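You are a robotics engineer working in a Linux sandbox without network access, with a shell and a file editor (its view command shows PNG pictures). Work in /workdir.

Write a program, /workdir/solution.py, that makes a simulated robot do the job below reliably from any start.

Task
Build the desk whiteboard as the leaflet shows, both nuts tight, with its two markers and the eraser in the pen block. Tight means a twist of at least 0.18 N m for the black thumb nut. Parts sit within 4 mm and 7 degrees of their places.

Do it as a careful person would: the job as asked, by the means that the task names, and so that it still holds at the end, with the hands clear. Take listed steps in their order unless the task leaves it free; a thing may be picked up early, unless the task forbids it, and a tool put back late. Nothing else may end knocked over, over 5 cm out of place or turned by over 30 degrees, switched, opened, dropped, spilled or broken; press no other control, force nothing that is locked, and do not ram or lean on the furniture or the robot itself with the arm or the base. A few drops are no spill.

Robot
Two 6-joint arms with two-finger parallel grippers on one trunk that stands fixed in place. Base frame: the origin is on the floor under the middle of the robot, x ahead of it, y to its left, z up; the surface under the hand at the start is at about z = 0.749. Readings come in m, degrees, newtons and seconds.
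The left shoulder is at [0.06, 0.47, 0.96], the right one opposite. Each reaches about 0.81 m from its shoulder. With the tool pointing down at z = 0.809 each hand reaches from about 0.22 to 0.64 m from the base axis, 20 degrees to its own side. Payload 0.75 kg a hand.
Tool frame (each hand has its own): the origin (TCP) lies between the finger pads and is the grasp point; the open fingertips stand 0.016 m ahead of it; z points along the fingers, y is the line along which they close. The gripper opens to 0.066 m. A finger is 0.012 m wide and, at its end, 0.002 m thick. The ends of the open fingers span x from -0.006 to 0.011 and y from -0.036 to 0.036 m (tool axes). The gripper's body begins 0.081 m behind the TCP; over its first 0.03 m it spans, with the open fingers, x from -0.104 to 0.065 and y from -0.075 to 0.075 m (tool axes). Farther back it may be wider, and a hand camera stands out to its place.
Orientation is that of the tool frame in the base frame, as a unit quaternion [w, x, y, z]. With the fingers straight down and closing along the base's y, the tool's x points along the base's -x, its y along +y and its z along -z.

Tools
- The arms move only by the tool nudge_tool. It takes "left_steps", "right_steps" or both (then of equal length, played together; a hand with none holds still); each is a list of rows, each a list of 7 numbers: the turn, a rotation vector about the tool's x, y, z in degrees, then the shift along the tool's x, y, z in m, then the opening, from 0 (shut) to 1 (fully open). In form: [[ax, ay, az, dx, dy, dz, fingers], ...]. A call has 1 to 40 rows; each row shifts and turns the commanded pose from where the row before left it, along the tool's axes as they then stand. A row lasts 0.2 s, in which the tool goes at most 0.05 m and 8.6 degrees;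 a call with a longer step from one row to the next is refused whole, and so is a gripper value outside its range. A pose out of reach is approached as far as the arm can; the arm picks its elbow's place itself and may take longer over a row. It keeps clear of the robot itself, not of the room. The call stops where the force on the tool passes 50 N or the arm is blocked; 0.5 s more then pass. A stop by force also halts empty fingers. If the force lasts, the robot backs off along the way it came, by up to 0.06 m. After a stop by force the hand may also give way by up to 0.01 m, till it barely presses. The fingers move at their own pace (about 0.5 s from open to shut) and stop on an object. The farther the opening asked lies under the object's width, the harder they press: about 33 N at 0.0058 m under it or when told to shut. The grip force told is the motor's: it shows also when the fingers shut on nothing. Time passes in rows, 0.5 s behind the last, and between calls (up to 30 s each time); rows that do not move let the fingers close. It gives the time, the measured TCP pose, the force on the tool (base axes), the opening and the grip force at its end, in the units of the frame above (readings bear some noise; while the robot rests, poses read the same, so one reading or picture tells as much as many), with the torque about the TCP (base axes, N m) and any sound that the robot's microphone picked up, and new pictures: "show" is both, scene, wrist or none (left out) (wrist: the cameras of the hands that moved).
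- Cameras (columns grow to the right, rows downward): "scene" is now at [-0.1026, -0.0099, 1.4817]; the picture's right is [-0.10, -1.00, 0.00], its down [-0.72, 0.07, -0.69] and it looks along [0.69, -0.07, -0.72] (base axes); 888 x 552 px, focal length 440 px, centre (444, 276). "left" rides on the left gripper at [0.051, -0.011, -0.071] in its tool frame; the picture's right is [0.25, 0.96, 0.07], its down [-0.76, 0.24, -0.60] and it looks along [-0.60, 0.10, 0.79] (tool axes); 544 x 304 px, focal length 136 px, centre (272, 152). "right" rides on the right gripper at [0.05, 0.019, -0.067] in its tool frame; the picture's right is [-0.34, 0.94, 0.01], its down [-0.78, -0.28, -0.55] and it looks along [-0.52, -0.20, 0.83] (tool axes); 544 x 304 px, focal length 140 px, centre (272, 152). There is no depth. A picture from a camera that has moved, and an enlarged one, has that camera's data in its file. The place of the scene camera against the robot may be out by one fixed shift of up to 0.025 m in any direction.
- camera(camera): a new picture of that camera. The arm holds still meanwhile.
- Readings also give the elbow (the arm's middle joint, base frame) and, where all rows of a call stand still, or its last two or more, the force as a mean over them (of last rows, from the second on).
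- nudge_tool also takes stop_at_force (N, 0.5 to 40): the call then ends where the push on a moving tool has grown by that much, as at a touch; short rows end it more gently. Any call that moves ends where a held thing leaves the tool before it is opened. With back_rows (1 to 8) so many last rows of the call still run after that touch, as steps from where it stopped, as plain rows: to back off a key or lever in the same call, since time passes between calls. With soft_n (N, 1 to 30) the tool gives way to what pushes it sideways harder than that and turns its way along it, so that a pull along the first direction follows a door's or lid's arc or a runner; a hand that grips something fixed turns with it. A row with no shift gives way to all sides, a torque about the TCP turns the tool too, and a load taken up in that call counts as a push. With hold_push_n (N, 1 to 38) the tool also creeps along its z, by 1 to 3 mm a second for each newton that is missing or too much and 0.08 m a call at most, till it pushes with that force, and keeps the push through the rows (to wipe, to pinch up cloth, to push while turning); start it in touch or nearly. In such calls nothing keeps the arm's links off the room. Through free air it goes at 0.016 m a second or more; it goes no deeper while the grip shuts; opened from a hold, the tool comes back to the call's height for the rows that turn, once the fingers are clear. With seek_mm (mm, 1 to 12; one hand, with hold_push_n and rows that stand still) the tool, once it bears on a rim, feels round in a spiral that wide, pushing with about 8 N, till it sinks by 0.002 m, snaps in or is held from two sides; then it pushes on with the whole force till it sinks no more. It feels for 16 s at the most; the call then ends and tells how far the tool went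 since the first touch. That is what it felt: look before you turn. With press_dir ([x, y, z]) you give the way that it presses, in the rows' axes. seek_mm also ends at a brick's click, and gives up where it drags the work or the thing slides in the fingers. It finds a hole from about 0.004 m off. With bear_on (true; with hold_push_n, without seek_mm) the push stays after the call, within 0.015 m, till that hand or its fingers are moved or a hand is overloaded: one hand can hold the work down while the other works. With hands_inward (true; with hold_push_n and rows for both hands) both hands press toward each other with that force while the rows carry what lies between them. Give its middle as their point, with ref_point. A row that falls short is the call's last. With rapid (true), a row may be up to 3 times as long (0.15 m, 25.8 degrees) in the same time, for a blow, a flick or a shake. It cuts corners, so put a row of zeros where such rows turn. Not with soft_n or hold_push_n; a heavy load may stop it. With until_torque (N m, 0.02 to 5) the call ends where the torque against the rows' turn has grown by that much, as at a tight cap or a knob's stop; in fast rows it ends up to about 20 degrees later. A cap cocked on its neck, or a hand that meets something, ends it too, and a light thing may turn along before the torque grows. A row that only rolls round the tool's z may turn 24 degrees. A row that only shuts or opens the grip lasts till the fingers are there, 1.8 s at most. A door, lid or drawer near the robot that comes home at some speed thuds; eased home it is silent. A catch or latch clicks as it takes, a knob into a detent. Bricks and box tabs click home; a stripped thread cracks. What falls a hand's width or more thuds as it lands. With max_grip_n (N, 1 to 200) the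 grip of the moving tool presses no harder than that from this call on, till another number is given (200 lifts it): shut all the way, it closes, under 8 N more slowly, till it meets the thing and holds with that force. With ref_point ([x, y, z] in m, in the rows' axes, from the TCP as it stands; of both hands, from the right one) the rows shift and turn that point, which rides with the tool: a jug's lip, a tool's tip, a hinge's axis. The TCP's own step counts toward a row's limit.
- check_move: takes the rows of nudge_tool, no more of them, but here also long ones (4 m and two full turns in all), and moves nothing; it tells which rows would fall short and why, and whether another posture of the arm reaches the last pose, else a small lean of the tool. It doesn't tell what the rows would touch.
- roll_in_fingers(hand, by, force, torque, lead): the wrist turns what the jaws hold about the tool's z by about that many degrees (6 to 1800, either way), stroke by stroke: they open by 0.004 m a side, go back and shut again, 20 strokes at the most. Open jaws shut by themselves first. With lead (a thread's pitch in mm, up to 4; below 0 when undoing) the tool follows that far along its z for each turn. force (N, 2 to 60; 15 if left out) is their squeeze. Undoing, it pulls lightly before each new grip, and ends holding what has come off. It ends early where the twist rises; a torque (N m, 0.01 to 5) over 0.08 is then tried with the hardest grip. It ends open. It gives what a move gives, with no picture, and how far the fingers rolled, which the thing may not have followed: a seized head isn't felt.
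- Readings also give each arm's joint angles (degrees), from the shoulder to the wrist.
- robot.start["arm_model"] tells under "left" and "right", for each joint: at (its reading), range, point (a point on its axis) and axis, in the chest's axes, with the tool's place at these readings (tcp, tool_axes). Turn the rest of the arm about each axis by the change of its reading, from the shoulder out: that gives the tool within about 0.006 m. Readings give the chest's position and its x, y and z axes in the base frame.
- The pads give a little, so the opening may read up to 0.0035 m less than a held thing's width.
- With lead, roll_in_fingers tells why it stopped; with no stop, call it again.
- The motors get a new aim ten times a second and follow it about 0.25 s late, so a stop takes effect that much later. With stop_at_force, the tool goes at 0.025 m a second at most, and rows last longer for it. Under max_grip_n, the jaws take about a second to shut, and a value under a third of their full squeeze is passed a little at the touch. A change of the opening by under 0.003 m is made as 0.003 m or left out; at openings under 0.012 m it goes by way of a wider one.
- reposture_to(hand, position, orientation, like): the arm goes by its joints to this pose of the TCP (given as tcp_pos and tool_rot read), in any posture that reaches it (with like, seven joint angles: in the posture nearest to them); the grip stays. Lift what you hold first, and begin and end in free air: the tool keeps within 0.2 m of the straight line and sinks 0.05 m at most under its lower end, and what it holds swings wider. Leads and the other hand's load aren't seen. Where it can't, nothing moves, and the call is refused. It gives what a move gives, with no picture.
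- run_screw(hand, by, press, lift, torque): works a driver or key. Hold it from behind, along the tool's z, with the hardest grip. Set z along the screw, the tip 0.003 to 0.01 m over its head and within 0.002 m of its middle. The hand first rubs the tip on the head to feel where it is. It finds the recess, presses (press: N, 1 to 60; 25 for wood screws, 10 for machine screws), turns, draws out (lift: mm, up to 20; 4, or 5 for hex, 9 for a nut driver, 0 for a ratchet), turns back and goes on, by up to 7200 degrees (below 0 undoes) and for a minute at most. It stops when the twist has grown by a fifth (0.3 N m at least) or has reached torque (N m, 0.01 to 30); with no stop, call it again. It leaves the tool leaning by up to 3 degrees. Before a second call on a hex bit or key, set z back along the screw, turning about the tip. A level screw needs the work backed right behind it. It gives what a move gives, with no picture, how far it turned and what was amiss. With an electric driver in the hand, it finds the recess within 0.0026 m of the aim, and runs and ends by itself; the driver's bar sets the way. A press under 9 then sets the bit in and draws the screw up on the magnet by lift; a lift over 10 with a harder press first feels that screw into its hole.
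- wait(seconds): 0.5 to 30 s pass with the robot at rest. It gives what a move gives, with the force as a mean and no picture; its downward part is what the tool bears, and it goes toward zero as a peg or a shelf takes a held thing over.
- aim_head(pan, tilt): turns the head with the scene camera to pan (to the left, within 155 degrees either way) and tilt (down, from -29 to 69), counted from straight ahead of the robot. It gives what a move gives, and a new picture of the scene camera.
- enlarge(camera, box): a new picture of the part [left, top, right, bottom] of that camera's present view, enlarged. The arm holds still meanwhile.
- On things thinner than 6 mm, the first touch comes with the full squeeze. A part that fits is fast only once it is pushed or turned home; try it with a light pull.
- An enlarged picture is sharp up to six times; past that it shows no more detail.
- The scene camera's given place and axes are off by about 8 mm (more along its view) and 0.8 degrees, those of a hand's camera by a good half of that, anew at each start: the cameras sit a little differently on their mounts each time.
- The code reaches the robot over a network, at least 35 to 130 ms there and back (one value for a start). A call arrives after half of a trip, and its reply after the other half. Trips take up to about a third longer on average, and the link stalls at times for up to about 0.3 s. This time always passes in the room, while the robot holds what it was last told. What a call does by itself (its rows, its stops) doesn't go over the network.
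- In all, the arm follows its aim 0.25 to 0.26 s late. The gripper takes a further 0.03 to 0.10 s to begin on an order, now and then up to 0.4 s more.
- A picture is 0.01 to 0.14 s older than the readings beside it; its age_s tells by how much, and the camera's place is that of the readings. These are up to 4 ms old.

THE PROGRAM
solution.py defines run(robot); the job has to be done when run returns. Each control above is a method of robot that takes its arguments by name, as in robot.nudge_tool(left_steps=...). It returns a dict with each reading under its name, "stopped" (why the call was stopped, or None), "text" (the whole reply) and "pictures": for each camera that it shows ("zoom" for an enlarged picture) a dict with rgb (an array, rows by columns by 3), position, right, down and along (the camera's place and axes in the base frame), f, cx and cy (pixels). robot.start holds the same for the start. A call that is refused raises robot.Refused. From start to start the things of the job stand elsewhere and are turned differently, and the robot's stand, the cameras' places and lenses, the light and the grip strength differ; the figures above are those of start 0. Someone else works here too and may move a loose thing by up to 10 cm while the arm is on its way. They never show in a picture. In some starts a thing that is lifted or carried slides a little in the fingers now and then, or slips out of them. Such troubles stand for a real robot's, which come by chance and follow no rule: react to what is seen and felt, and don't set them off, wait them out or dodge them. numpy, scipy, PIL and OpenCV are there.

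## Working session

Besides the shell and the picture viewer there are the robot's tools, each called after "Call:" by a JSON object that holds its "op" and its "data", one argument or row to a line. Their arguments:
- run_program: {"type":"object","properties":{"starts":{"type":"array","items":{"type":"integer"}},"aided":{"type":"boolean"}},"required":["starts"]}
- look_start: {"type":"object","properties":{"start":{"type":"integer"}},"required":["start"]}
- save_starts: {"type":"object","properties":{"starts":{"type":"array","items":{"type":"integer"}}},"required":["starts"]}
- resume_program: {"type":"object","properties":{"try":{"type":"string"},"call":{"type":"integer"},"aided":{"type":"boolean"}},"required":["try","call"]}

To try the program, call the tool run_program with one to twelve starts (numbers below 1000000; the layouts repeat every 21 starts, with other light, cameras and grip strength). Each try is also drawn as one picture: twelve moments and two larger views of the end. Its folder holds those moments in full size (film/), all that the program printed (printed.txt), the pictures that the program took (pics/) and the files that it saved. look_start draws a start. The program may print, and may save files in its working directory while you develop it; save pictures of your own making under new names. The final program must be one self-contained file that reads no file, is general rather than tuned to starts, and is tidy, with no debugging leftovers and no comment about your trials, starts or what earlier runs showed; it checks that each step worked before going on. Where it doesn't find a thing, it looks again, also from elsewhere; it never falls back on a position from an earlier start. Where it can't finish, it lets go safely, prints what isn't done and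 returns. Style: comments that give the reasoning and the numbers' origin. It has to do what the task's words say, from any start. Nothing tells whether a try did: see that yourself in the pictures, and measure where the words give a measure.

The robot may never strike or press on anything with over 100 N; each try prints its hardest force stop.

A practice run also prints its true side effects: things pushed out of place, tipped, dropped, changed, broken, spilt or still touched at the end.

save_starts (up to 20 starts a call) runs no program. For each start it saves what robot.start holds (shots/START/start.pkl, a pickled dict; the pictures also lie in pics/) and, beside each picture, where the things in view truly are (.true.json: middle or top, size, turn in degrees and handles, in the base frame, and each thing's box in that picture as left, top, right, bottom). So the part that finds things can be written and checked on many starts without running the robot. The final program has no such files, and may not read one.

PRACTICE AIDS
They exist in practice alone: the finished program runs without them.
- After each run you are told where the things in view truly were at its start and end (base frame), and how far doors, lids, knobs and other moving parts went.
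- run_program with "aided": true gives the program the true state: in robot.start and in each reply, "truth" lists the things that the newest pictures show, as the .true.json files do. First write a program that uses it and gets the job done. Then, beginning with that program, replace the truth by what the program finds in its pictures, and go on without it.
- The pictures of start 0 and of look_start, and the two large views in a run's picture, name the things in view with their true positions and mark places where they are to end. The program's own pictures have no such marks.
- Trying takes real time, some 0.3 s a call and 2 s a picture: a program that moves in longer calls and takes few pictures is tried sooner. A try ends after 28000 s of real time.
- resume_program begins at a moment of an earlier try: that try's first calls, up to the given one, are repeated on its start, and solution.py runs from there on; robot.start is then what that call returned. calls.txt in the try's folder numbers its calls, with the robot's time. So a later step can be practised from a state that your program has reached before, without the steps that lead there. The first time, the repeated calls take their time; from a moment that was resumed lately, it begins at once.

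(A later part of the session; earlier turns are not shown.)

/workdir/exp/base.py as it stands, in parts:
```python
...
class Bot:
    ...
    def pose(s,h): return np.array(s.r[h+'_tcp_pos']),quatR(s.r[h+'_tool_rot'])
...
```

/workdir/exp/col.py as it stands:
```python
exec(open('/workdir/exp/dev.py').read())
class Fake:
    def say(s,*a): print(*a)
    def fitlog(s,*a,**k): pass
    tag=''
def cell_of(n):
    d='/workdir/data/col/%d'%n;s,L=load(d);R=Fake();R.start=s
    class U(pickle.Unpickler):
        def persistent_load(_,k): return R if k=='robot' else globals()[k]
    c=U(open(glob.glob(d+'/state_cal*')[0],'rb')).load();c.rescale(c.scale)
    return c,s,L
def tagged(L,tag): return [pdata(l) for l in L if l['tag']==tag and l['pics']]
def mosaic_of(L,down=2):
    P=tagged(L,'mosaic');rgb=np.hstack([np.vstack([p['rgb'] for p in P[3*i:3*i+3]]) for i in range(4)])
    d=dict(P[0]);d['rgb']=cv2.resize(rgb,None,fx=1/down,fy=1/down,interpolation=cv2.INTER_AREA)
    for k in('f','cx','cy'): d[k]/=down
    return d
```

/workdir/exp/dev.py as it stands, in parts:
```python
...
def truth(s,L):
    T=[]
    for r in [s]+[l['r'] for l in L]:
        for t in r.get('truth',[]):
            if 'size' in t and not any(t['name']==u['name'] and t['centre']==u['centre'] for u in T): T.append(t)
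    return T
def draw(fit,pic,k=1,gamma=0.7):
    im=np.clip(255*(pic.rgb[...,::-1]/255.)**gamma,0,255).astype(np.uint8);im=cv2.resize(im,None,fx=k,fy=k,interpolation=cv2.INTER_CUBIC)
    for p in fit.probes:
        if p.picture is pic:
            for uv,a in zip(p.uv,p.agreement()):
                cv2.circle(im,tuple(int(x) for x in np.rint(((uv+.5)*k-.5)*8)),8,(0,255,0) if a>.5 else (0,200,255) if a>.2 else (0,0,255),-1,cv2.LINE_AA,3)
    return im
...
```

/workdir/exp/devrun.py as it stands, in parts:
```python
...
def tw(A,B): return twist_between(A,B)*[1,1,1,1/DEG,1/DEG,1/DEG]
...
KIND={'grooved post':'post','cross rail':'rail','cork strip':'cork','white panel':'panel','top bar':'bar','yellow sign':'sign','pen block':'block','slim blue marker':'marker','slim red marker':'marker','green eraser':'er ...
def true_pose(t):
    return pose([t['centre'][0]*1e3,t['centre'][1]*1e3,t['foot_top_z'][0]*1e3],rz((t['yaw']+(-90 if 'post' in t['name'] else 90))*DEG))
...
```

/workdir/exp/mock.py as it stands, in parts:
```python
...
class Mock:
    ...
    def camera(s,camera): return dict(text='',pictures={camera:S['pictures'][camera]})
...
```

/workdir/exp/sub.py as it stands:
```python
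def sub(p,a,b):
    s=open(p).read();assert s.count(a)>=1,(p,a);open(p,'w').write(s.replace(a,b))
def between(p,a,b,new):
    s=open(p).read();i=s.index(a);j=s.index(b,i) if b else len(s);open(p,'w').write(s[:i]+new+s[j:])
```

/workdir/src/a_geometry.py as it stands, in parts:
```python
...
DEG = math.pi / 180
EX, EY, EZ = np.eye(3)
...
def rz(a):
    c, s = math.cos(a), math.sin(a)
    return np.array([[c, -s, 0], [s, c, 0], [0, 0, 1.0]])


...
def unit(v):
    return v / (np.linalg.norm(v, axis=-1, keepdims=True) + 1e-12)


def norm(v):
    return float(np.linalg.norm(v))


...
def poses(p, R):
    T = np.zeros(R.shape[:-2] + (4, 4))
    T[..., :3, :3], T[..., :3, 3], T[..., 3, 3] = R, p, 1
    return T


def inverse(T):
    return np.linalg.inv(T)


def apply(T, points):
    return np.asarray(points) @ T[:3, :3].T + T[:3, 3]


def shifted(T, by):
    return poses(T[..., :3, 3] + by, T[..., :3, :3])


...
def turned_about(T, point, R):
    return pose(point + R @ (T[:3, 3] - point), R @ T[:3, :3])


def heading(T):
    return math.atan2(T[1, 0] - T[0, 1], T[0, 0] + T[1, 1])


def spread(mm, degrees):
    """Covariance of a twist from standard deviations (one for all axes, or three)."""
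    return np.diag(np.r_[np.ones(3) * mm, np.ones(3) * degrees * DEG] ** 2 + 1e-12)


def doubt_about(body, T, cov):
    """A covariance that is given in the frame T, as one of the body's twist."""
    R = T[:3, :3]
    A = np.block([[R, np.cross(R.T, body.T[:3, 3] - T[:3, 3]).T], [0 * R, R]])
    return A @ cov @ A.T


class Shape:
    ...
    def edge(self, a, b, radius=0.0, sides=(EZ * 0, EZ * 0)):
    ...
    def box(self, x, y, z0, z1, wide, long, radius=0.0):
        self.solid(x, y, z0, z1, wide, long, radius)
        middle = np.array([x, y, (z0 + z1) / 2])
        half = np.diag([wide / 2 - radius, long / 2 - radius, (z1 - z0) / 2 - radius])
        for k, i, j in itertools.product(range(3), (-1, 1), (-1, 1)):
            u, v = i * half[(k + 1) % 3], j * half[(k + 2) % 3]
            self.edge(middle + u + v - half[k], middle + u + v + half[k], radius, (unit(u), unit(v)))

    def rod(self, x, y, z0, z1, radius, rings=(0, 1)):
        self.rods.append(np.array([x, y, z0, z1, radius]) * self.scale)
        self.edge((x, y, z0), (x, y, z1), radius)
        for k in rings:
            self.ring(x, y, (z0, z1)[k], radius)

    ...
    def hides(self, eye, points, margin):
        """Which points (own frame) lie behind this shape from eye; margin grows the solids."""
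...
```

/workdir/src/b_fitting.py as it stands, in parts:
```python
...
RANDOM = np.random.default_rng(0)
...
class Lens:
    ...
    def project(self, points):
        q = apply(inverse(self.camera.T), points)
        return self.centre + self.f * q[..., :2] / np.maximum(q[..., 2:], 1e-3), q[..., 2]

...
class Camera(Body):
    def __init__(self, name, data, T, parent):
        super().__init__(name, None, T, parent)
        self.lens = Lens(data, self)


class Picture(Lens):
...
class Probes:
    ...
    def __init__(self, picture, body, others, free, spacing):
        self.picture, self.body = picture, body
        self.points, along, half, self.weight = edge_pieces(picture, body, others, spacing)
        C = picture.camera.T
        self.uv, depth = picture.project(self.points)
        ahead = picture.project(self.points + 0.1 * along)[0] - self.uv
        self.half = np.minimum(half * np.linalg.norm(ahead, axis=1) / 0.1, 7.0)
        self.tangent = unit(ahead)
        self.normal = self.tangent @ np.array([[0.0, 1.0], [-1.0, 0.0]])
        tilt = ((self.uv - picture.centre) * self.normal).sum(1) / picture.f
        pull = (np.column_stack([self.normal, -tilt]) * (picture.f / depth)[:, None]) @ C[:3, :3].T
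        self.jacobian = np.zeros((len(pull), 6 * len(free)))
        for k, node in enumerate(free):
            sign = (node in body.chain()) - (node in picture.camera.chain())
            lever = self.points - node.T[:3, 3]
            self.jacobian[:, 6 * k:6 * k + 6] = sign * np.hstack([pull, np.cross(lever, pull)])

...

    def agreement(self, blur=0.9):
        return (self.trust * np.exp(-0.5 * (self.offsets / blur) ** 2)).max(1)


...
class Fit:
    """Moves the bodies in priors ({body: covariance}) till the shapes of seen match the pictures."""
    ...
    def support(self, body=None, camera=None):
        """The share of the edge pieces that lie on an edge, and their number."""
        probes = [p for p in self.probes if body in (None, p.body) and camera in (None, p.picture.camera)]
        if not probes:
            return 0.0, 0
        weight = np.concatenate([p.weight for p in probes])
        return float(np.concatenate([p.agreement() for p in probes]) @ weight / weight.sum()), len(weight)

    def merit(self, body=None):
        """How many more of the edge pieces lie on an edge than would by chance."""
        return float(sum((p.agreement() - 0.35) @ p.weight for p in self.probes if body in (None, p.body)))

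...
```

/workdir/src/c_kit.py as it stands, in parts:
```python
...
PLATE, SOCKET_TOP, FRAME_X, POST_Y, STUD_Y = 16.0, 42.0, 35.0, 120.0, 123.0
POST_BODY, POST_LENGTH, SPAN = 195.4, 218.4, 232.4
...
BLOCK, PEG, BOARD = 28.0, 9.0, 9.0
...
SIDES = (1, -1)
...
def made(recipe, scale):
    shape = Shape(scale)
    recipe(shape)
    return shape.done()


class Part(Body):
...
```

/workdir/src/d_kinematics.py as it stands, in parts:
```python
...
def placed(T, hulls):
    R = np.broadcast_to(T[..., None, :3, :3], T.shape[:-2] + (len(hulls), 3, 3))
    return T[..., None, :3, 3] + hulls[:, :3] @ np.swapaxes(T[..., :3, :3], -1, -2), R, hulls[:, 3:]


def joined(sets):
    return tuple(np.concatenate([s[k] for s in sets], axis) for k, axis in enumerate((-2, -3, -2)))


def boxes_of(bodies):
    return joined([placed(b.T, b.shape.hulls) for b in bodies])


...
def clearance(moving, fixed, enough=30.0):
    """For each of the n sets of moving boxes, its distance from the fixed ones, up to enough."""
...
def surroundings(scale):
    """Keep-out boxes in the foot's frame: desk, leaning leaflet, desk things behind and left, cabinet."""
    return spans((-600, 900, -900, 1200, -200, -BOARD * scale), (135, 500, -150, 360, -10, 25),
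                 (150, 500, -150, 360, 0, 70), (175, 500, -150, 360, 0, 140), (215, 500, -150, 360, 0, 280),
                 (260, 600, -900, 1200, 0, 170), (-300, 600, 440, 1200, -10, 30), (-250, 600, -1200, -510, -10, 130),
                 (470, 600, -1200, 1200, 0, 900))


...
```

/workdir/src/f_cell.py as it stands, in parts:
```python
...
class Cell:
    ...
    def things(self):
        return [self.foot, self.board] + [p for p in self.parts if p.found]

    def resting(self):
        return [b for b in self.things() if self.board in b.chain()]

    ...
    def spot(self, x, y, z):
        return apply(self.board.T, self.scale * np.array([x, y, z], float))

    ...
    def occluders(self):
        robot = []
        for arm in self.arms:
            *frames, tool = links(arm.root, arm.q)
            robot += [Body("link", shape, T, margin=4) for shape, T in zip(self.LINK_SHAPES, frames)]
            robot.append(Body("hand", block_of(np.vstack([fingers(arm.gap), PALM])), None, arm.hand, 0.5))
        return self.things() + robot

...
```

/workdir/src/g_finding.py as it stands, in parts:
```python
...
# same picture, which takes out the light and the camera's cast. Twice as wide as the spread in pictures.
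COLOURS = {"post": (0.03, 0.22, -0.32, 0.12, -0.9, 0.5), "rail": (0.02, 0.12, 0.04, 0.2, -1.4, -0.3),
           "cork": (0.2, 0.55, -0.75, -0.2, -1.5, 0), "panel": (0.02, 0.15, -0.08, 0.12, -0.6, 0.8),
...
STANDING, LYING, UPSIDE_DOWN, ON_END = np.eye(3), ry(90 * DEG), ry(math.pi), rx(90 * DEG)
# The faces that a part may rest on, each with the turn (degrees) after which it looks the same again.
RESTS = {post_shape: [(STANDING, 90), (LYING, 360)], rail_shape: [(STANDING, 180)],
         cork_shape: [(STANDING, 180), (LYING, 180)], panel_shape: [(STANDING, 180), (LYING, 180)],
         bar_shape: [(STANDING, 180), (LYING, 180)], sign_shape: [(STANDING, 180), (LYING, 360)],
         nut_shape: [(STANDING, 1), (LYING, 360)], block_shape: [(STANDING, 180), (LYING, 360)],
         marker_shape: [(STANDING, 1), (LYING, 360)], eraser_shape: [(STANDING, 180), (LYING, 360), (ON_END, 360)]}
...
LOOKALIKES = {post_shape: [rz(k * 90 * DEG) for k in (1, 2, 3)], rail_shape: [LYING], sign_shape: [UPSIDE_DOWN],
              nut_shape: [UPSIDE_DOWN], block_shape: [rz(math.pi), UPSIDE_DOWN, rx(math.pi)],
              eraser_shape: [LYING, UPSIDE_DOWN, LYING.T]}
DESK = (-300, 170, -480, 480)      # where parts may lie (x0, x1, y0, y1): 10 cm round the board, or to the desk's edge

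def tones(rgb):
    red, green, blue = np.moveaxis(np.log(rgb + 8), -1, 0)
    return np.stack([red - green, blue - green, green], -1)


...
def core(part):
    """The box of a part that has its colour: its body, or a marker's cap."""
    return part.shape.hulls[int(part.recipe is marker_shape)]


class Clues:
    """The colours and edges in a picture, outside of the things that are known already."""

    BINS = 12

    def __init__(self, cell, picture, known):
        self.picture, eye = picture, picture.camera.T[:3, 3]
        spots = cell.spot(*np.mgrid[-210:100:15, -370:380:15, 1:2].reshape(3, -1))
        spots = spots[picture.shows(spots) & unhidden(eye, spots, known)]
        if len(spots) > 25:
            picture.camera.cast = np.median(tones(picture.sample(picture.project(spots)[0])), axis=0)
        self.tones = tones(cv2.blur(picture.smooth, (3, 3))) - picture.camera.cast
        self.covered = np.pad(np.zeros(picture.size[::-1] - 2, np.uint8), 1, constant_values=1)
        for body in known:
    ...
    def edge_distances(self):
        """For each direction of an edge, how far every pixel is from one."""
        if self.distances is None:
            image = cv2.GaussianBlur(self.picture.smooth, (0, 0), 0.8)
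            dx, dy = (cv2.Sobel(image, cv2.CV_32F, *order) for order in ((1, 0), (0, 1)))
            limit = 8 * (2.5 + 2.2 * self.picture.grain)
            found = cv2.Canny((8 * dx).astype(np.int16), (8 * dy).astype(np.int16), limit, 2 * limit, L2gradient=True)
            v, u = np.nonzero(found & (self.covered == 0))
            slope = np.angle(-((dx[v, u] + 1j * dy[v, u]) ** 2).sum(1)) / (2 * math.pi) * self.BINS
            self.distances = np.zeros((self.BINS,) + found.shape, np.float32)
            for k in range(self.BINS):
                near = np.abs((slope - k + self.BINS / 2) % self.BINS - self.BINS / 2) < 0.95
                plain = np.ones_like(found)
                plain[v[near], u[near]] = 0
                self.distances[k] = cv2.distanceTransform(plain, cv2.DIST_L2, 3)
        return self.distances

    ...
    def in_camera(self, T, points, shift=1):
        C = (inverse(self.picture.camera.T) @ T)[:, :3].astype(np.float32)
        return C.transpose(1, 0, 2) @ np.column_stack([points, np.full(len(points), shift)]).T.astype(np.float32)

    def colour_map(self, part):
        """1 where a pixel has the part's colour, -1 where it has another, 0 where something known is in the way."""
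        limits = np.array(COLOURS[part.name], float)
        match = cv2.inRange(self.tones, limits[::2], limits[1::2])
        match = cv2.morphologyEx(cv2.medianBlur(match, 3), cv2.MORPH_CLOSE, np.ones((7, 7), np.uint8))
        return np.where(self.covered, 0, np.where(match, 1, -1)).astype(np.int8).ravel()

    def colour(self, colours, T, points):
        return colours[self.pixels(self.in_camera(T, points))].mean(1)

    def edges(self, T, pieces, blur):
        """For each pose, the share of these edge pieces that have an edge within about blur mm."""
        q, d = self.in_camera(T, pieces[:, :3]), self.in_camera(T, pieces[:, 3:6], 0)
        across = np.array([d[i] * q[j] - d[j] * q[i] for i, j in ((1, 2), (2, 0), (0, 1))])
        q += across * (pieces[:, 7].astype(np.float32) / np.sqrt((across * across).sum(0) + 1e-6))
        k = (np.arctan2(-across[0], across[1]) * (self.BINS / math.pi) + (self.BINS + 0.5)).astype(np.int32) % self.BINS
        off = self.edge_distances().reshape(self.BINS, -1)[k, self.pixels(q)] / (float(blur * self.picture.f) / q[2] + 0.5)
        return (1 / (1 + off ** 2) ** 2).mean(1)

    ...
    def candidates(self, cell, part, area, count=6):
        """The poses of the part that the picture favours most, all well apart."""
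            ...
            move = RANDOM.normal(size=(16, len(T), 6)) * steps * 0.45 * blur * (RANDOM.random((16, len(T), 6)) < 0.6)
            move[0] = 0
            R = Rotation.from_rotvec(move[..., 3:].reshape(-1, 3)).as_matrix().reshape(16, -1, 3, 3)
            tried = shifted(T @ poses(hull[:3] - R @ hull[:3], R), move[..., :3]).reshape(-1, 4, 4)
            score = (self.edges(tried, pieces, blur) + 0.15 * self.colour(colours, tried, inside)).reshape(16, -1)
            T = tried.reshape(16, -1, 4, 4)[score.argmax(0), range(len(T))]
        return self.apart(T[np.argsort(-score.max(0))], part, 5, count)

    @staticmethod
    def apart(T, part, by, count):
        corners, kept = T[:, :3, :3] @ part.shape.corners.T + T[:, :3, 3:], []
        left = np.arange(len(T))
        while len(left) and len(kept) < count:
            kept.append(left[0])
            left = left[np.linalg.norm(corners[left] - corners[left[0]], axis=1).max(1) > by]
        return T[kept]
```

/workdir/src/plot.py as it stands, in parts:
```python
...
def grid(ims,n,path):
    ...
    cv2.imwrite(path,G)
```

```bash
cd /workdir && python3 - <<'E'
exec(open('exp/sub.py').read())
sub('src/f_cell.py',"self.scale * np.array([x, y, z], float))","self.scale * np.stack([x, y, z], -1))")
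sub('src/b_fitting.py',"        self.lens = Lens(data, self)\n","        self.lens = Lens(data, self)\n        self.cast = np.array([-0.12, -0.04, 4.75])      # the framing board's tones in it; measured when it shows\n")
open('src/g_finding.py','a').write('''

def come_to_rest(cell, part, eye):
    """One picture leaves the distance open: slide the part along the line of sight till something bears it."""
    bearers = joined([placed(cell.board.T, np.vstack([surroundings(cell.scale)[:1], cell.board.shape.hulls[[0, 5, 6]]])),
                      placed(cell.foot.T, cell.foot.shape.hulls[:1])])
    T = shifted(np.tile(part.T, (81, 1, 1)), np.linspace(-30, 30, 81)[:, None] * unit(part.middle - eye))
    free = np.flatnonzero(clearance(placed(T, part.shape.hulls), bearers, 2) > -0.8)
    if len(free):
        part.T = T[free[-1]]


def depth_doubt(part, eye, mm, degrees, deep):
    """Covariance of a part that is known worse along a line of sight than across it."""
    sight = np.r_[deep * unit(part.middle - eye), 0, 0, 0]
    return doubt_about(part, pose(part.middle), spread(mm, degrees) + np.outer(sight, sight))


def best_pose(part, guesses, pictures, others, prior, tries=4):
    """Fit the part from each of the guesses, and leave it at the best; prior(part) is the doubt of a guess."""
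    results = []
    for T in guesses:
        part.T = T
        fit = Fit(pictures, [part], others, {part: prior(part)}, tries=tries, rounds=2, spacing=5)
        results.append((fit.merit(chance=0.45), fit, part.T))
    globals().get("MERITS", []).append([(round(r[0], 1), round(r[1].support()[0], 2)) for r in results])  #DEV
    _, fit, part.T = max(results, key=lambda result: result[0])
    return fit


def tilt_of(part, mm):
    """Degrees about the world's axes that move the part's ends by about so many mm."""
    half = np.abs(part.T[:3, :3]) @ core(part)[3:]
    return mm / np.hypot(half[[1, 2, 0]], half[[2, 0, 1]]) / DEG


def lookalikes(part):
    turns = [STANDING] + LOOKALIKES.get(part.recipe, [])
    return [part.T @ turned_about(np.eye(4), part.shape.middle if part.recipe is eraser_shape else core(part)[:3] * EZ, R)
            for R in turns]
''')
sub('src/b_fitting.py',"def merit(self, body=None):","def merit(self, body=None, chance=0.35):")
sub('src/b_fitting.py',"(p.agreement() - 0.35)","(p.agreement() - chance)")
E
cat > exp/det1.py <<'E'
exec(open('/workdir/exp/col.py').read())
ORDER=['block','blue marker','red marker','panel','cork','eraser','sign','bar','rail','rail','post','post','nut','nut']
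def own_doubt(part,mm):
    h=core(part)[3:];return doubt_about(part,part.T@pose(core(part)[:3]),spread(mm,np.minimum(mm/np.hypot(h[[1,2,0]],h[[2,0,1]])/DEG,8)))
for n in map(int,sys.argv[1:]):
    c,s,L=cell_of(n);TR=truth(s,L);F=true_pose([t for t in TR if 'foot' in t['name']][0]);ref=c.parts;c.parts=[]
    p=Picture(mosaic_of(L),c.eye);out=[];t00=time.time()
    for name in ORDER:
        part=Part(name,globals()[name.split()[-1]+'_shape'],c.scale,c.board);c.parts.append(part);COUNTS=[];MERITS=[];t0=time.time()
        known=c.occluders();cl=Clues(c,p,known)
        G=cl.candidates(c,part,(-160,160,230,470) if name=='post' else DESK)
        if not len(G): out.append('%s none'%name);continue
        fit=best_pose(part,G,[p],known,lambda b:own_doubt(b,1.5))
        fit=best_pose(part,lookalikes(part),[p],known,lambda b:own_doubt(b,1.5))
        come_to_rest(c,part,c.eye.T[:3,3])
        T=[t for t in TR if KIND.get(t['name'])==name.split()[-1] and (' ' not in name or name in t['name'])]
        m=apply(inverse(c.board.T),part.middle)
        d,t=min([(norm(apply(inverse(F),np.array(t['centre'])*1e3)-m),k) for k,t in enumerate(T)]+[(999,-1)])
        A=inverse(c.board.T)@part.T;tilt=math.acos(min(1,A[2,2]))/DEG
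        dy=(heading(A)-heading(inverse(F)@true_pose(T[t])))/DEG if T else 0;per=360 if name in('post','block') else 1 if name[-3:] in('nut','ker') else 180;dy=(dy+per/2)%per-per/2
        part.found=fit.support()[0]>.45
        tt=T[t]['tilt'] if T else 0
        if d>5 or abs(tilt-tt)>5 or abs(dy)>5 and tt<20 or fit.support()[0]<.6: out.append('%s d%.0f tilt%.0f/%d yaw%.0f s%.2f,%d n%d %s'%(name,d,tilt,tt,dy,*fit.support(),COUNTS[0],[m[0] for m in MERITS[-1]]))
    print(n,'%.0fs'%(time.time()-t00),' | '.join(out),flush=True)
    cv2.imwrite('/workdir/v/det%d.jpg'%n,draw(Fit([p],c.things()[2:],c.things(),{},tries=1,spacing=5),p))
E
OMP_NUM_THREADS=1 python3 exp/det1.py 42 48
```

```text
42 10s blue marker d10 tilt6/0 yaw0 s0.89,35 n516 [12.6] | red marker d11 tilt7/0 yaw0 s0.86,35 n552 [11.6] | post d23 tilt5/0 yaw-72 s0.53,175 n652181 [9.9, -3.2, -7.5, -0.0] | post d179 tilt91/0 yaw-68 s0.47,156 n624783 [-6.1, 2.5, 1.5, -14.0] | nut d339 tilt89/0 yaw0 s0.61,39 n150608 [5.2, 5.2] | nut d8 tilt81/0 yaw0 s0.54,33 n149191 [2.5, -2.0]
48 9s blue marker d12 tilt8/0 yaw-0 s0.92,37 n425 [14.3] | red marker d13 tilt9/0 yaw0 s0.87,36 n448 [12.4] | post d124 tilt89/0 yaw118 s0.62,123 n572291 [14.5, 6.7, 3.2, 5.2] | post d140 tilt91/0 yaw-62 s0.57,157 n516722 [12.7, -0.2, 2.8, -10.0]
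```

```bash
cd /workdir && OMP_NUM_THREADS=1 python3 - <<'E'
exec(open('/workdir/exp/col.py').read())
I=[]
for n in (42,48,45):
    c,s,L=cell_of(n);ref=c.parts;c.parts=[];p=Picture(mosaic_of(L),c.eye);cl=Clues(c,p,c.occluders());D=cl.edge_distances().min(0)
    u,v=p.project(c.spot(0,330,100))[0].astype(int);u=max(u,200);v=max(v,220)
    print(n,p.grain,[Fit([p],[b],ref+c.things(),{},tries=1,spacing=5).support() for b in ref if b.name=='post'])
    cr=lambda im:im[v-220:v+220,u-200:u+200]
    I+=[cr(cv2.imread('v/det%d.jpg'%n)) if n!=45 else cr(p.rgb[...,::-1].astype(np.uint8)),cr(np.dstack([255*(D>0)]*3).astype(np.uint8)),cr(draw(Fit([p],ref,ref+c.things(),{},tries=1,spacing=5),p)),cr(np.dstack([127+127*cl.colour_map(ref[0]).reshape(D.shape).astype(int)]*3).astype(np.uint8))]
grid(I,4,'v/p.png')
E
```

```text
42 1.8053499460220337 [(0.8499425900609971, 88), (0.8015437386182691, 246)]
48 1.489618718624115 [(0.7095224799192156, 127), (0.8752615874740715, 182)]
45 1.634007453918457 [(0.8090309798800351, 114), (0.8707337819923686, 123)]
```

View /workdir/v/p.png

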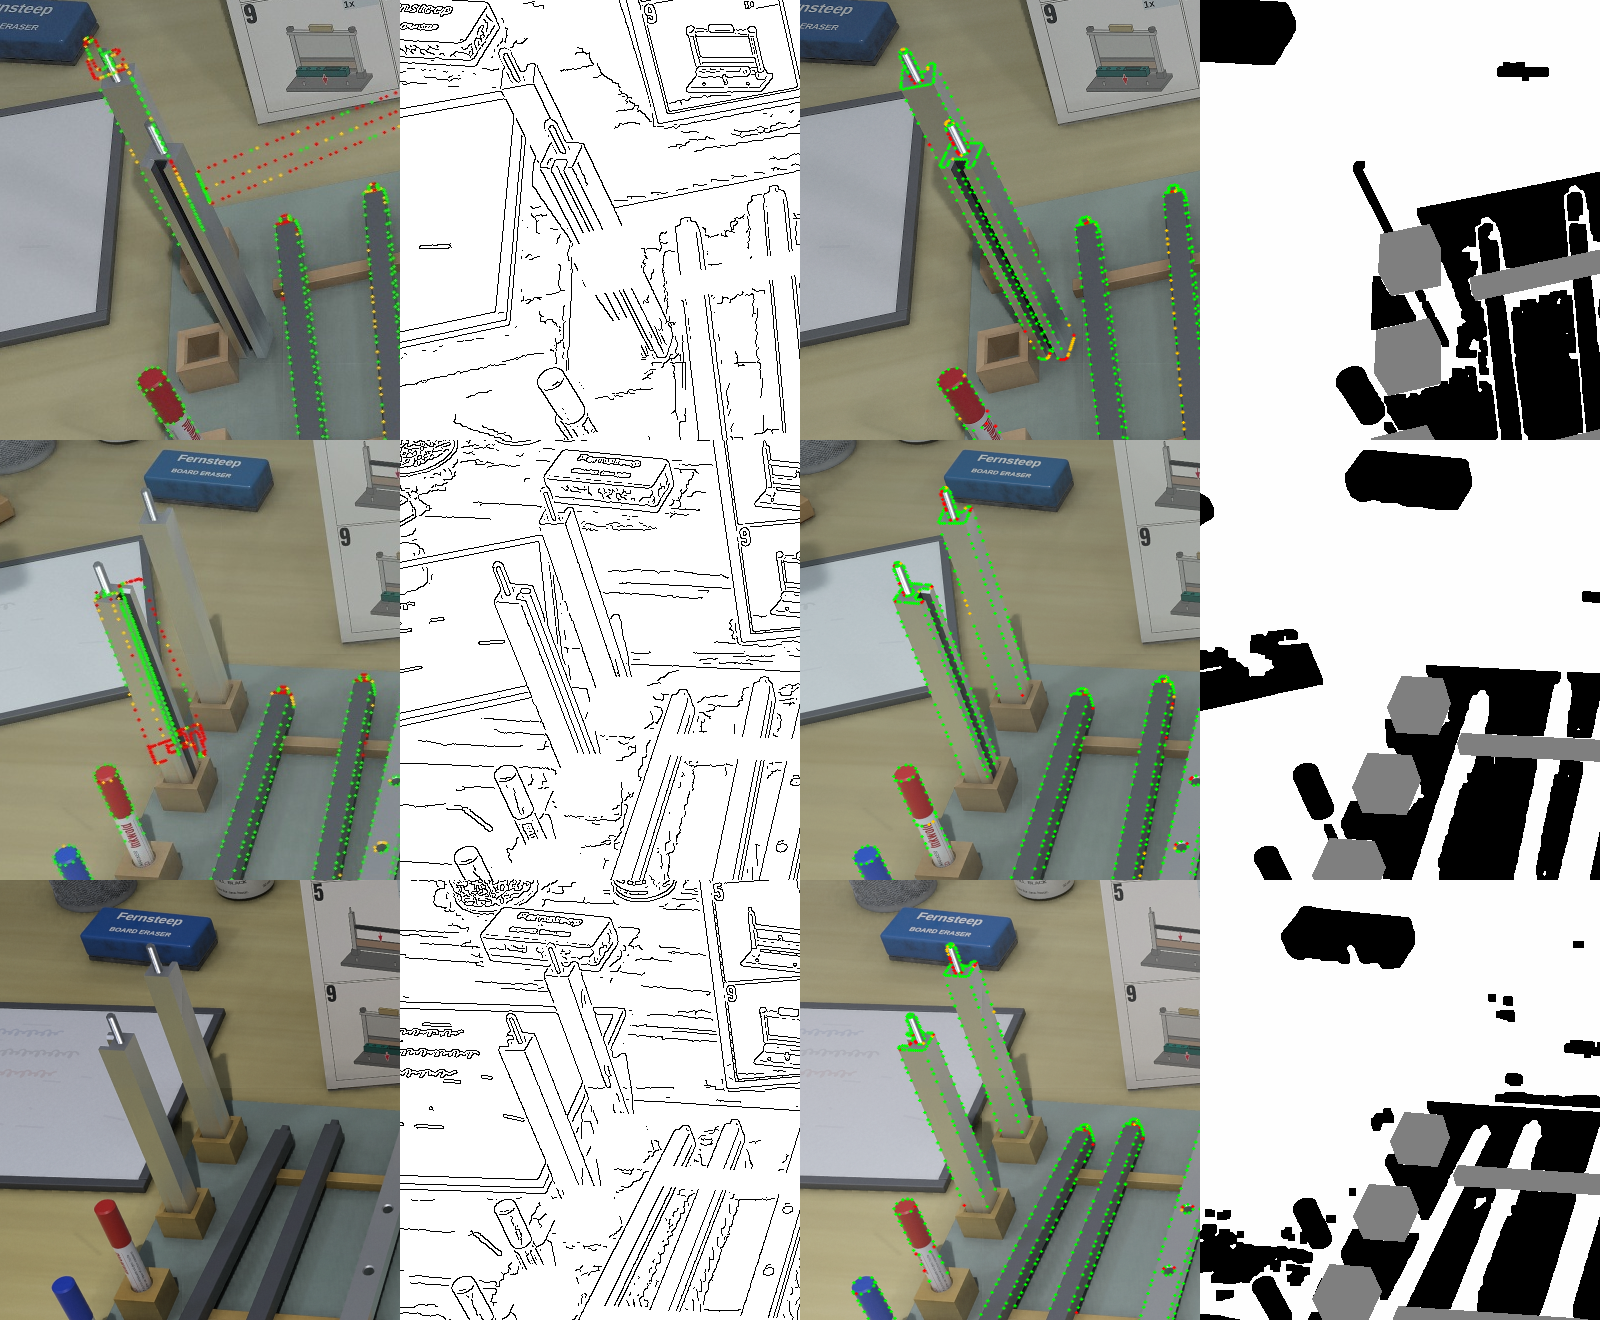

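```bash
cd /workdir && python3 - <<'E'
exec(open('exp/sub.py').read())
f='src/g_finding.py'
between(f,"    def edges(self, T","    @staticmethod",'''    def edges(self, T, pieces, shown, blur):
        """For each pose, how much more often than by chance these edge pieces have an edge within about blur mm."""
        q, d = self.in_camera(T, pieces[:, :3]), self.in_camera(T, pieces[:, 3:6], 0)
        across = np.array([d[i] * q[j] - d[j] * q[i] for i, j in ((1, 2), (2, 0), (0, 1))])
        q += across * (pieces[:, 7].astype(np.float32) / np.sqrt((across * across).sum(0) + 1e-6))
        k = (np.arctan2(-across[0], across[1]) * (self.BINS / math.pi) + (self.BINS + 0.5)).astype(np.int32) % self.BINS
        pixels = self.pixels(q)
        off = self.edge_distances().reshape(self.BINS, -1)[k, pixels] / (float(blur * self.picture.f) / q[2] + 0.5)
        side = (np.einsum("nji,nj->ni", T[:, :3, :3], self.picture.camera.T[:3, 3] - T[:, :3, 3]) @ self.SIDES.T).argmax(1)
        return ((1 / (1 + off ** 2) ** 2 - 0.25) * (shown[side] > self.covered.ravel()[pixels])).mean(1)

    def resting_poses(self, cell, part, colours, area, R, period):
        """Poses on a grid over the area, fine enough for no edge to be more than about 2 mm off."""
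        hull, found = core(part), []
        xy = np.mgrid[area[0]:area[1]:3.0, area[2]:area[3]:3.0].reshape(2, -1).T
        on_plate, on_board = ((np.abs(xy - b.shape.hulls[0, :2] / cell.scale) < b.shape.hulls[0, 3:5] / cell.scale).all(1)
                              for b in (cell.foot, cell.board))
        middles = cell.spot(*xy.T, PLATE * on_plate + BOARD * (on_board - 1.0))
        middles += EZ * ((hull[:3] - part.shape.corners) @ R[2]).max()
        middles = middles[colours[self.pixels(self.in_camera(np.eye(4)[None], middles))[0]] >= 0]
        ends = hull[:3] + np.outer((-0.8, -0.3, 0.3, 0.8), hull[3:] * (np.arange(3) == hull[3:].argmax()))
        for yaw in np.arange(0, period * DEG, 4 / np.linalg.norm((R * hull[3:])[:2])):
            T = poses(middles - rz(yaw) @ R @ hull[:3], np.broadcast_to(rz(yaw) @ R, (len(middles), 3, 3)))
            found.append(T[self.colour(colours, T, ends) > 0.2].astype(np.float32))
        return np.vstack(found)

    def candidates(self, cell, part, area):
        """For each face that the part may rest on, level or leaning: the few poses that the picture favours most."""
        hull, colours, pieces = core(part), self.colour_map(part), part.shape.pieces
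        inside = hull[:3] + hull[3:] * RANDOM.uniform(-0.8, 0.8, (24, 3))
        odds = 1 / np.sqrt(pieces[:, 14])
        pieces = pieces[RANDOM.choice(len(pieces), 200, p=odds / odds.sum())]
        shown = np.array([~part.shape.hides(1e4 * side, pieces[:, :3], -0.06) for side in self.SIDES]) | (pieces[:, 7] != 0)
        for R, period in RESTS[part.recipe]:
            T = self.resting_poses(cell, part, colours, area, R, period)
            globals().get("COUNTS", []).append(len(T))  #DEV
            if not len(T):
                continue
            for few, keep in ((30, 10000), (120, 300)):
                score = [self.edges(T[k:k + 2000], pieces[:few], shown[:, :few], 3.5) for k in range(0, len(T), 2000)]
                T = T[np.argsort(-np.concatenate(score))[:keep]]
            for leaning in (0, 1):
                T = self.apart(T.astype(float), part, 3, 24)
                steps = np.r_[1, 1, 0, turn_per_mm(hull) * np.maximum(np.abs(R[2]), 1.5 * leaning)]
                for blur in (4, 4, 3, 3, 3, 2, 2, 1.5, 1.5)[4 - 4 * leaning:]:
                    move = RANDOM.normal(size=(16, len(T), 6)) * steps * 0.45 * blur * (RANDOM.random((16, len(T), 6)) < 0.6)
                    move[0] = 0
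                    turn = Rotation.from_rotvec(move[..., 3:].reshape(-1, 3)).as_matrix().reshape(16, -1, 3, 3)
                    tried = shifted(T @ poses(hull[:3] - turn @ hull[:3], turn), move[..., :3]).reshape(-1, 4, 4)
                    score = self.edges(tried, pieces, shown, blur) + 0.1 * self.colour(colours, tried, inside)
                    T = tried.reshape(16, -1, 4, 4)[score.reshape(16, -1).argmax(0), range(len(T))]
                T = T[np.argsort(-score.reshape(16, -1).max(0))]
                yield leaning, self.apart(T, part, 5, 4)

''')
sub(f,"    BINS = 12\n","    BINS = 12\n    SIDES = unit(np.array([v for v in itertools.product((-3, -1, 1, 3), repeat=3) if np.abs(v).sum() < 6]))\n")
sub(f,"limit = 8 * (2.5 + 2.2 * self.picture.grain)","limit = 8 * (3.5 + 2.5 * self.picture.grain)")
sub(f,"post_shape: [(STANDING, 90)","post_shape: [(STANDING, 360)")
sub(f,"0.12, -0.9, 0.5)","0.12, -3, 0.5)")
sub(f,"class Clues:",'''def turn_per_mm(hull):
    """The turns about a box's axes that move its corners by 1 mm."""
    return np.minimum(1 / np.hypot(hull[[4, 5, 3]], hull[[5, 3, 4]]), 0.06)


class Clues:''')
between(f,"def tilt_of","def lookalikes",'''def lying_doubt(part, mm, leaning=1):
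    """Covariance of a part whose corners may be so many mm off."""
    turns = mm * turn_per_mm(core(part)) / DEG * np.maximum(np.abs(part.T[2, :3]), 0.15 + 0.85 * leaning)
    return doubt_about(part, part.T @ pose(core(part)[:3]), spread(mm, turns))


''')
open(f,'a').write('''

def search(cell, part, picture, area):
    """Put the part where the picture most likely shows it in that area; tells how well its edges then fit."""
    known, eye = cell.occluders(), picture.camera.T[:3, 3]
    taken = boxes_of([b for b in cell.resting() if b is not cell.board])
    best = 0, 0, part.T
    for leaning, guesses in Clues(cell, picture, known).candidates(cell, part, area):
        guesses = guesses[clearance(placed(guesses, part.shape.hulls), taken, 1) > -9]
        if len(guesses):
            best_pose(part, guesses, [picture], known, lambda p: lying_doubt(p, 1.5, leaning))
            fit = best_pose(part, lookalikes(part), [picture], known, lambda p: lying_doubt(p, 1.5, leaning))
            come_to_rest(cell, part, eye)
            # Leaning is rare, and the freedom to lean would improve any fit a little.
            best = max(best, (fit.merit(chance=0.45 + 0.07 * leaning), fit.support()[0], part.T), key=lambda b: b[0])
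            if best[1] > 0.78 and best[0] > 10:
                break
    part.T = best[2]
    return best[:2]
''')
between('exp/det1.py',"        known=c.occ","        T=[t for t in TR","        mer,sup=search(c,part,p,(-160,160,230,470) if name=='post' else DESK)\n")
between('exp/det1.py',"        part.found=","    print(n","""        part.found=sup>.6 and mer>4
        tt=T[t]['tilt'] if T else 0
        if d>6 or abs(tilt-tt)>5 or abs(dy)>5 and tt<20 or sup<.7 or mer<8: out.append('%s d%.0f tilt%.0f/%d yaw%.0f s%.2f m%.0f'%(name,d,tilt,tt,dy,sup,mer))
""")
E
export OMP_NUM_THREADS=1; (python3 exp/det1.py $(seq 42 51) > /tmp/a.txt 2>&1 & python3 exp/det1.py $(seq 52 61) > /tmp/b.txt 2>&1; wait); cat /tmp/a.txt /tmp/b.txt
```

```text
42 11s rail d2 tilt91/0 yaw-0 s0.72 m37 | nut d1 tilt0/0 yaw0 s0.74 m8 | nut d338 tilt93/0 yaw0 s0.65 m5
43 11s rail d1 tilt1/0 yaw-0 s0.67 m25 | post d54 tilt0/0 yaw-63 s0.59 m16
44 10s blue marker d7 tilt0/0 yaw-0 s0.87 m14 | red marker d7 tilt1/0 yaw-0 s0.90 m14 | sign d9 tilt8/23 yaw-1 s0.87 m15 | rail d2 tilt91/0 yaw-0 s0.77 m42
45 13s post d4 tilt0/0 yaw123 s0.61 m19 | post d123 tilt90/0 yaw126 s0.62 m16
46 10s blue marker d6 tilt0/0 yaw-0 s0.88 m10 | post d5 tilt0/0 yaw-145 s0.63 m22
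47 10s blue marker d8 tilt0/0 yaw-0 s0.87 m14 | red marker d8 tilt0/0 yaw-0 s0.88 m14 | cork d8 tilt2/0 yaw1 s0.87 m26
48 9s blue marker d6 tilt0/0 yaw-0 s0.90 m14
49 9s sign d6 tilt0/0 yaw-0 s0.87 m12 | post d3 tilt0/0 yaw9 s0.63 m26 | nut d1 tilt5/0 yaw0 s0.80 m7
50 13s blue marker d7 tilt1/0 yaw-0 s0.84 m12 | red marker d6 tilt0/0 yaw-0 s0.85 m12 | post d113 tilt87/0 yaw118 s0.73 m18
51 11s sign d363 tilt0/0 yaw80 s0.00 m0 | post d1 tilt0/0 yaw6 s0.68 m26
52 8s blue marker d6 tilt0/0 yaw0 s0.88 m11 | red marker d7 tilt0/0 yaw-0 s0.84 m10
53 10s blue marker d7 tilt0/0 yaw-0 s0.87 m15 | red marker d7 tilt0/0 yaw0 s0.82 m13 | rail d1 tilt0/0 yaw-0 s0.70 m33 | nut d237 tilt90/17 yaw0 s0.81 m12
54 10s eraser d10 tilt8/10 yaw-15 s0.79 m19 | rail d1 tilt91/0 yaw1 s0.83 m49 | post d137 tilt90/0 yaw21 s0.82 m27
55 10s post d22 tilt0/0 yaw-74 s0.64 m26 | nut d180 tilt90/0 yaw-0 s0.78 m9
56 12s post d3 tilt0/0 yaw91 s0.72 m18 | post d137 tilt90/0 yaw-162 s0.67 m11 | nut d2 tilt15/16 yaw-0 s0.85 m7 | nut d2 tilt0/0 yaw0 s0.84 m6
57 12s post d189 tilt90/0 yaw93 s0.54 m13 | post d80 tilt0/0 yaw-154 s0.59 m20
58 10s post d4 tilt0/0 yaw-153 s0.62 m25 | nut d428 tilt90/0 yaw-0 s0.60 m4
59 9s nut d267 tilt86/46 yaw-0 s0.70 m5 | nut d13 tilt52/46 yaw0 s0.70 m5
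60 10s red marker d6 tilt0/0 yaw0 s0.89 m13 | panel d502 tilt8/0 yaw89 s0.84 m27 | sign d10 tilt25/90 yaw1 s0.81 m17 | nut d1 tilt0/0 yaw-0 s0.77 m8 | nut d305 tilt84/0 yaw-0 s0.70 m5
61 9s nut d8 tilt18/17 yaw0 s0.76 m7
```

```bash
cd /workdir && cat > exp/det2.py <<'E'
exec(open('/workdir/exp/col.py').read())
for n in map(int,sys.argv[1:]):
    c,s,L=cell_of(n);p=Picture(mosaic_of(L),c.eye);ref=[b for b in c.parts if b.name=='post'];c.parts=[b for b in c.parts if b.name!='post']
    part=Part('post',post_shape,c.scale,c.board);cl=Clues(c,p,c.occluders());E=cl.edges;TT=np.array([b.T for b in ref]);last=[]
    def spy(T,pieces,shown,blur):
        r=E(T,pieces,shown,blur);last[:]=[pieces,shown,blur];return r
    cl.edges=spy
    G=next(cl.candidates(c,part,(-160,160,230,470)))[1]
    print(n,'true',E(TT,*last),[round(Fit([p],[b],ref+c.things(),{},tries=1,spacing=5).support()[0],2) for b in ref],'found',E(G,*last),[min((tw(t,g) for t in TT),key=lambda x:norm(x[:3]))[[0,1,5]].round().tolist() for g in G])
E
OMP_NUM_THREADS=1 python3 exp/det2.py 43 45 46 50 54 55 56 57 58
```

```text
43 true [0.16 0.21] [0.59, 0.73] found [0.2  0.17 0.17 0.18] [[0.0, 0.0, -4.0], [-9.0, 2.0, -61.0], [28.0, 9.0, -63.0], [-1.0, -0.0, 2.0]]
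45 true [0.21 0.22] [0.81, 0.87] found [0.22 0.19 0.18 0.17] [[-1.0, -1.0, 0.0], [3.0, -2.0, -146.0], [22.0, 17.0, 122.0], [49.0, 33.0, 124.0]]
46 true [0.19 0.18] [0.66, 0.8] found [0.21 0.19 0.16 0.13] [[0.0, -0.0, -0.0], [0.0, -1.0, -1.0], [-1.0, -1.0, -90.0], [0.0, -0.0, 90.0]]
50 true [0.17 0.2 ] [0.78, 0.85] found [0.2  0.2  0.2  0.19] [[11.0, 9.0, -63.0], [-1.0, -0.0, -90.0], [2.0, 6.0, -63.0], [-1.0, -1.0, -91.0]]
54 true [0.18 0.4 ] [0.79, 0.85] found [0.4  0.29 0.29 0.28] [[-0.0, -0.0, -1.0], [7.0, 4.0, -0.0], [3.0, -0.0, -61.0], [-1.0, -4.0, 22.0]]
55 true [0.19 0.21] [0.8, 0.8] found [0.24 0.24 0.22 0.22] [[19.0, 12.0, -73.0], [26.0, 16.0, -74.0], [33.0, 19.0, -75.0], [8.0, 7.0, -74.0]]
56 true [0.19 0.19] [0.8, 0.84] found [0.25 0.25 0.24 0.24] [[34.0, 17.0, -161.0], [44.0, 21.0, -162.0], [50.0, 24.0, -163.0], [62.0, 29.0, -162.0]]
57 true [0.2  0.16] [0.59, 0.64] found [0.29 0.27 0.25 0.25] [[57.0, 41.0, -153.0], [62.0, 44.0, -154.0], [83.0, 57.0, -154.0], [68.0, 47.0, -154.0]]
58 true [0.18 0.19] [0.8, 0.8] found [0.21 0.18 0.18 0.18] [[1.0, -2.0, 31.0], [1.0, 0.0, 89.0], [6.0, 3.0, 119.0], [1.0, -1.0, 119.0]]
```

```bash
cd /workdir && python3 - <<'E'
exec(open('exp/sub.py').read())
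f='src/g_finding.py'
sub(f,"        hull, colours, pieces = core(part), self.colour_map(part), part.shape.pieces\n","""        hull, colours = core(part), self.colour_map(part)
        pieces = made(plain_post_shape, cell.scale).pieces if part.recipe is post_shape else part.shape.pieces
        taken = joined([boxes_of([b for b in cell.resting() if b is not cell.board]),
                        placed(cell.board.T, surroundings(cell.scale)[1:5])])
""")
sub(f,"for few, keep in ((30, 10000), (120, 300)):","for few, keep in ((30, 10000), (120, 1500)):")
sub(f,"            for leaning in (0, 1):\n","            T = T[clearance(placed(T, hull[None]), taken, 1) > -5]\n            for leaning in (0, 1) if len(T) else ():\n")
sub(f,"yield leaning, self.apart","yield R is not STANDING, leaning, self.apart")
sub(f,"post_shape: [(STANDING, 360)","post_shape: [(STANDING, 90)")
sub(f,"def tones(",'''def plain_post_shape(shape):
    """A post without its groove, whose many lines would fit any long edge."""
    shape.box(0, 0, 0, POST_BODY, 18, 18)
    shape.rod(0, 0, POST_BODY, POST_LENGTH, 3, rings=())


def tones(''')
between(f,"    taken = boxes_of([b for b in cell.resting() if b is not cell.board])\n    best = 0","    part.T = best[2]",'''    best = 0, 0, part.T
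    for fallen, leaning, guesses in Clues(cell, picture, known).candidates(cell, part, area):
        guesses = [T for guess in guesses for T in lookalikes(part, guess)]
        fit = best_pose(part, guesses, [picture], known, lambda p: lying_doubt(p, 1.5, leaning))
        come_to_rest(cell, part, eye)
        # Most parts stand as they will in the end, and the freedom to lean would improve any fit a little.
        merit = fit.merit(chance=0.45 + 0.06 * (leaning + fallen))
        best = max(best, (merit, fit.support()[0], part.T), key=lambda found: found[0])
        if best[1] > 0.75 and best[0] > 7:
            break
''')
sub(f,"def lookalikes(part):","def lookalikes(part, T):");sub(f,"return [part.T @ turned_about(np","return [T @ turned_about(np")
f='src/b_fitting.py'
sub(f,"    def agreement(self",'''    def crowding(self):
        """How many of the body's edges fall together in the picture at each piece."""
        apart = self.uv[:, None] - self.uv
        along, across = (np.einsum("nmi,ni->nm", apart, axis) for axis in (self.tangent, self.normal))
        near = np.exp(-np.minimum((along / 14) ** 2 + (across / 1.8) ** 2, 30)) * (self.tangent @ self.tangent.T) ** 8
        own = np.linalg.norm(np.cross(self.points[:, None] - self.points, self.along[:, None]), axis=2) < 0.7
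        return near.sum(1) / (near * own).sum(1)

    def agreement(self''')
sub(f,"self.points, along, half, self.weight =","self.points, self.along, half, self.weight =");sub(f,"0.1 * along)[0]","0.1 * self.along)[0]")
sub(f,"(p.agreement() - chance) @ p.weight for p in self.probes if body in (None, p.body)))","(p.agreement() - chance) @ (p.weight / p.crowding())\n                         for p in self.probes if body in (None, p.body)))")
sub('exp/det1.py',"if d>6 or abs(tilt-tt)>5 or abs(dy)>5 and tt<20 or sup<.7 or mer<8:","if d>6+3*('ker' in name) or abs(tilt-tt)>5 or abs(dy)>5 and tt<20 or sup<.65 or mer<6:")
E
export OMP_NUM_THREADS=1; (python3 exp/det1.py $(seq 42 51) > /tmp/a.txt 2>&1 & python3 exp/det1.py $(seq 52 61) > /tmp/b.txt 2>&1; wait); cat /tmp/a.txt /tmp/b.txt
```

```text
42 12s nut d336 tilt90/0 yaw0 s0.62 m0
43 13s rail d3 tilt6/0 yaw0 s0.75 m25 | post d2 tilt0/0 yaw1 s0.61 m15
44 10s sign d20 tilt19/23 yaw-3 s0.75 m9 | rail d2 tilt91/0 yaw0 s0.77 m33 | nut d1 tilt0/0 yaw-0 s0.72 m5
45 9s eraser d7 tilt90/0 yaw-0 s0.97 m9
46 11s rail d2 tilt6/0 yaw-1 s0.76 m23
47 10s 
48 10s 
49 11s sign d7 tilt0/0 yaw-4 s0.64 m5 | post d3 tilt0/0 yaw90 s0.63 m18
50 11s 
51 11s sign d363 tilt0/0 yaw80 s0.00 m0
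52 9s 
53 11s nut d9 tilt19/17 yaw0 s0.82 m7
54 10s eraser d10 tilt8/10 yaw-15 s0.79 m16 | rail d1 tilt91/0 yaw1 s0.82 m37
55 11s sign d5 tilt104/97 yaw-12 s0.81 m17 | nut d315 tilt135/0 yaw-0 s0.59 m1
56 10s sign d6 tilt0/0 yaw-0 s0.93 m14 | nut d8 tilt16/16 yaw-0 s0.84 m5 | nut d261 tilt19/16 yaw-0 s0.50 m1
57 10s 
58 10s nut d359 tilt0/0 yaw-0 s0.00 m0
59 10s nut d19 tilt90/46 yaw-0 s0.77 m3 | nut d16 tilt137/46 yaw-0 s0.66 m3
60 13s nut d13 tilt0/0 yaw0 s0.78 m7 | nut d304 tilt90/0 yaw0 s0.59 m1
61 10s eraser d17 tilt90/0 yaw88 s0.82 m10 | nut d8 tilt16/17 yaw-0 s0.82 m6
```

```bash
cd /workdir && OMP_NUM_THREADS=1 python3 - <<'E'
exec(open('/workdir/exp/col.py').read())
I=[]
def crop(p,P,r=55,k=2.6):
    u,v=p.project(P)[0];im=cv2.getRectSubPix(p.rgb[...,::-1].copy(),(2*r,2*r),(u,v));im=(255*(im/255.)**.55).astype(np.uint8);return cv2.resize(im,(286,286),interpolation=cv2.INTER_CUBIC)
for n in (44,54,43):
    c,s,L=cell_of(n);p=Picture(mosaic_of(L,1),c.eye)
    for b in c.parts:
        if b.name=='rail': I+=[crop(p,min((apply(b.T,(0,y*c.scale,7)) for y in (110,-110)),key=lambda x:x[0]))]
for n,k in ((59,'nut'),(61,'nut'),(53,'nut'),(45,'nut'),(56,'nut'),(44,'sign'),(55,'sign'),(60,'sign'),(54,'eraser'),(52,'eraser'),(49,'eraser'),(46,'eraser'),(49,'sign')):
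    c,s,L=cell_of(n);p=Picture(mosaic_of(L,1),c.eye);TR=truth(s,L);F=true_pose([t for t in TR if 'foot' in t['name']][0])
    for t in TR:
        if KIND.get(t['name'])==k: I.append(crop(p,apply(c.board.T@inverse(F),np.array(t['centre'])*1e3),60 if k=='nut' else 160));cv2.putText(I[-1],'%d %d'%(n,t['tilt']),(3,14),0,.5,(0,0,255))
grid(I,6,'v/p.png')
E
```

```text
(no output)
```

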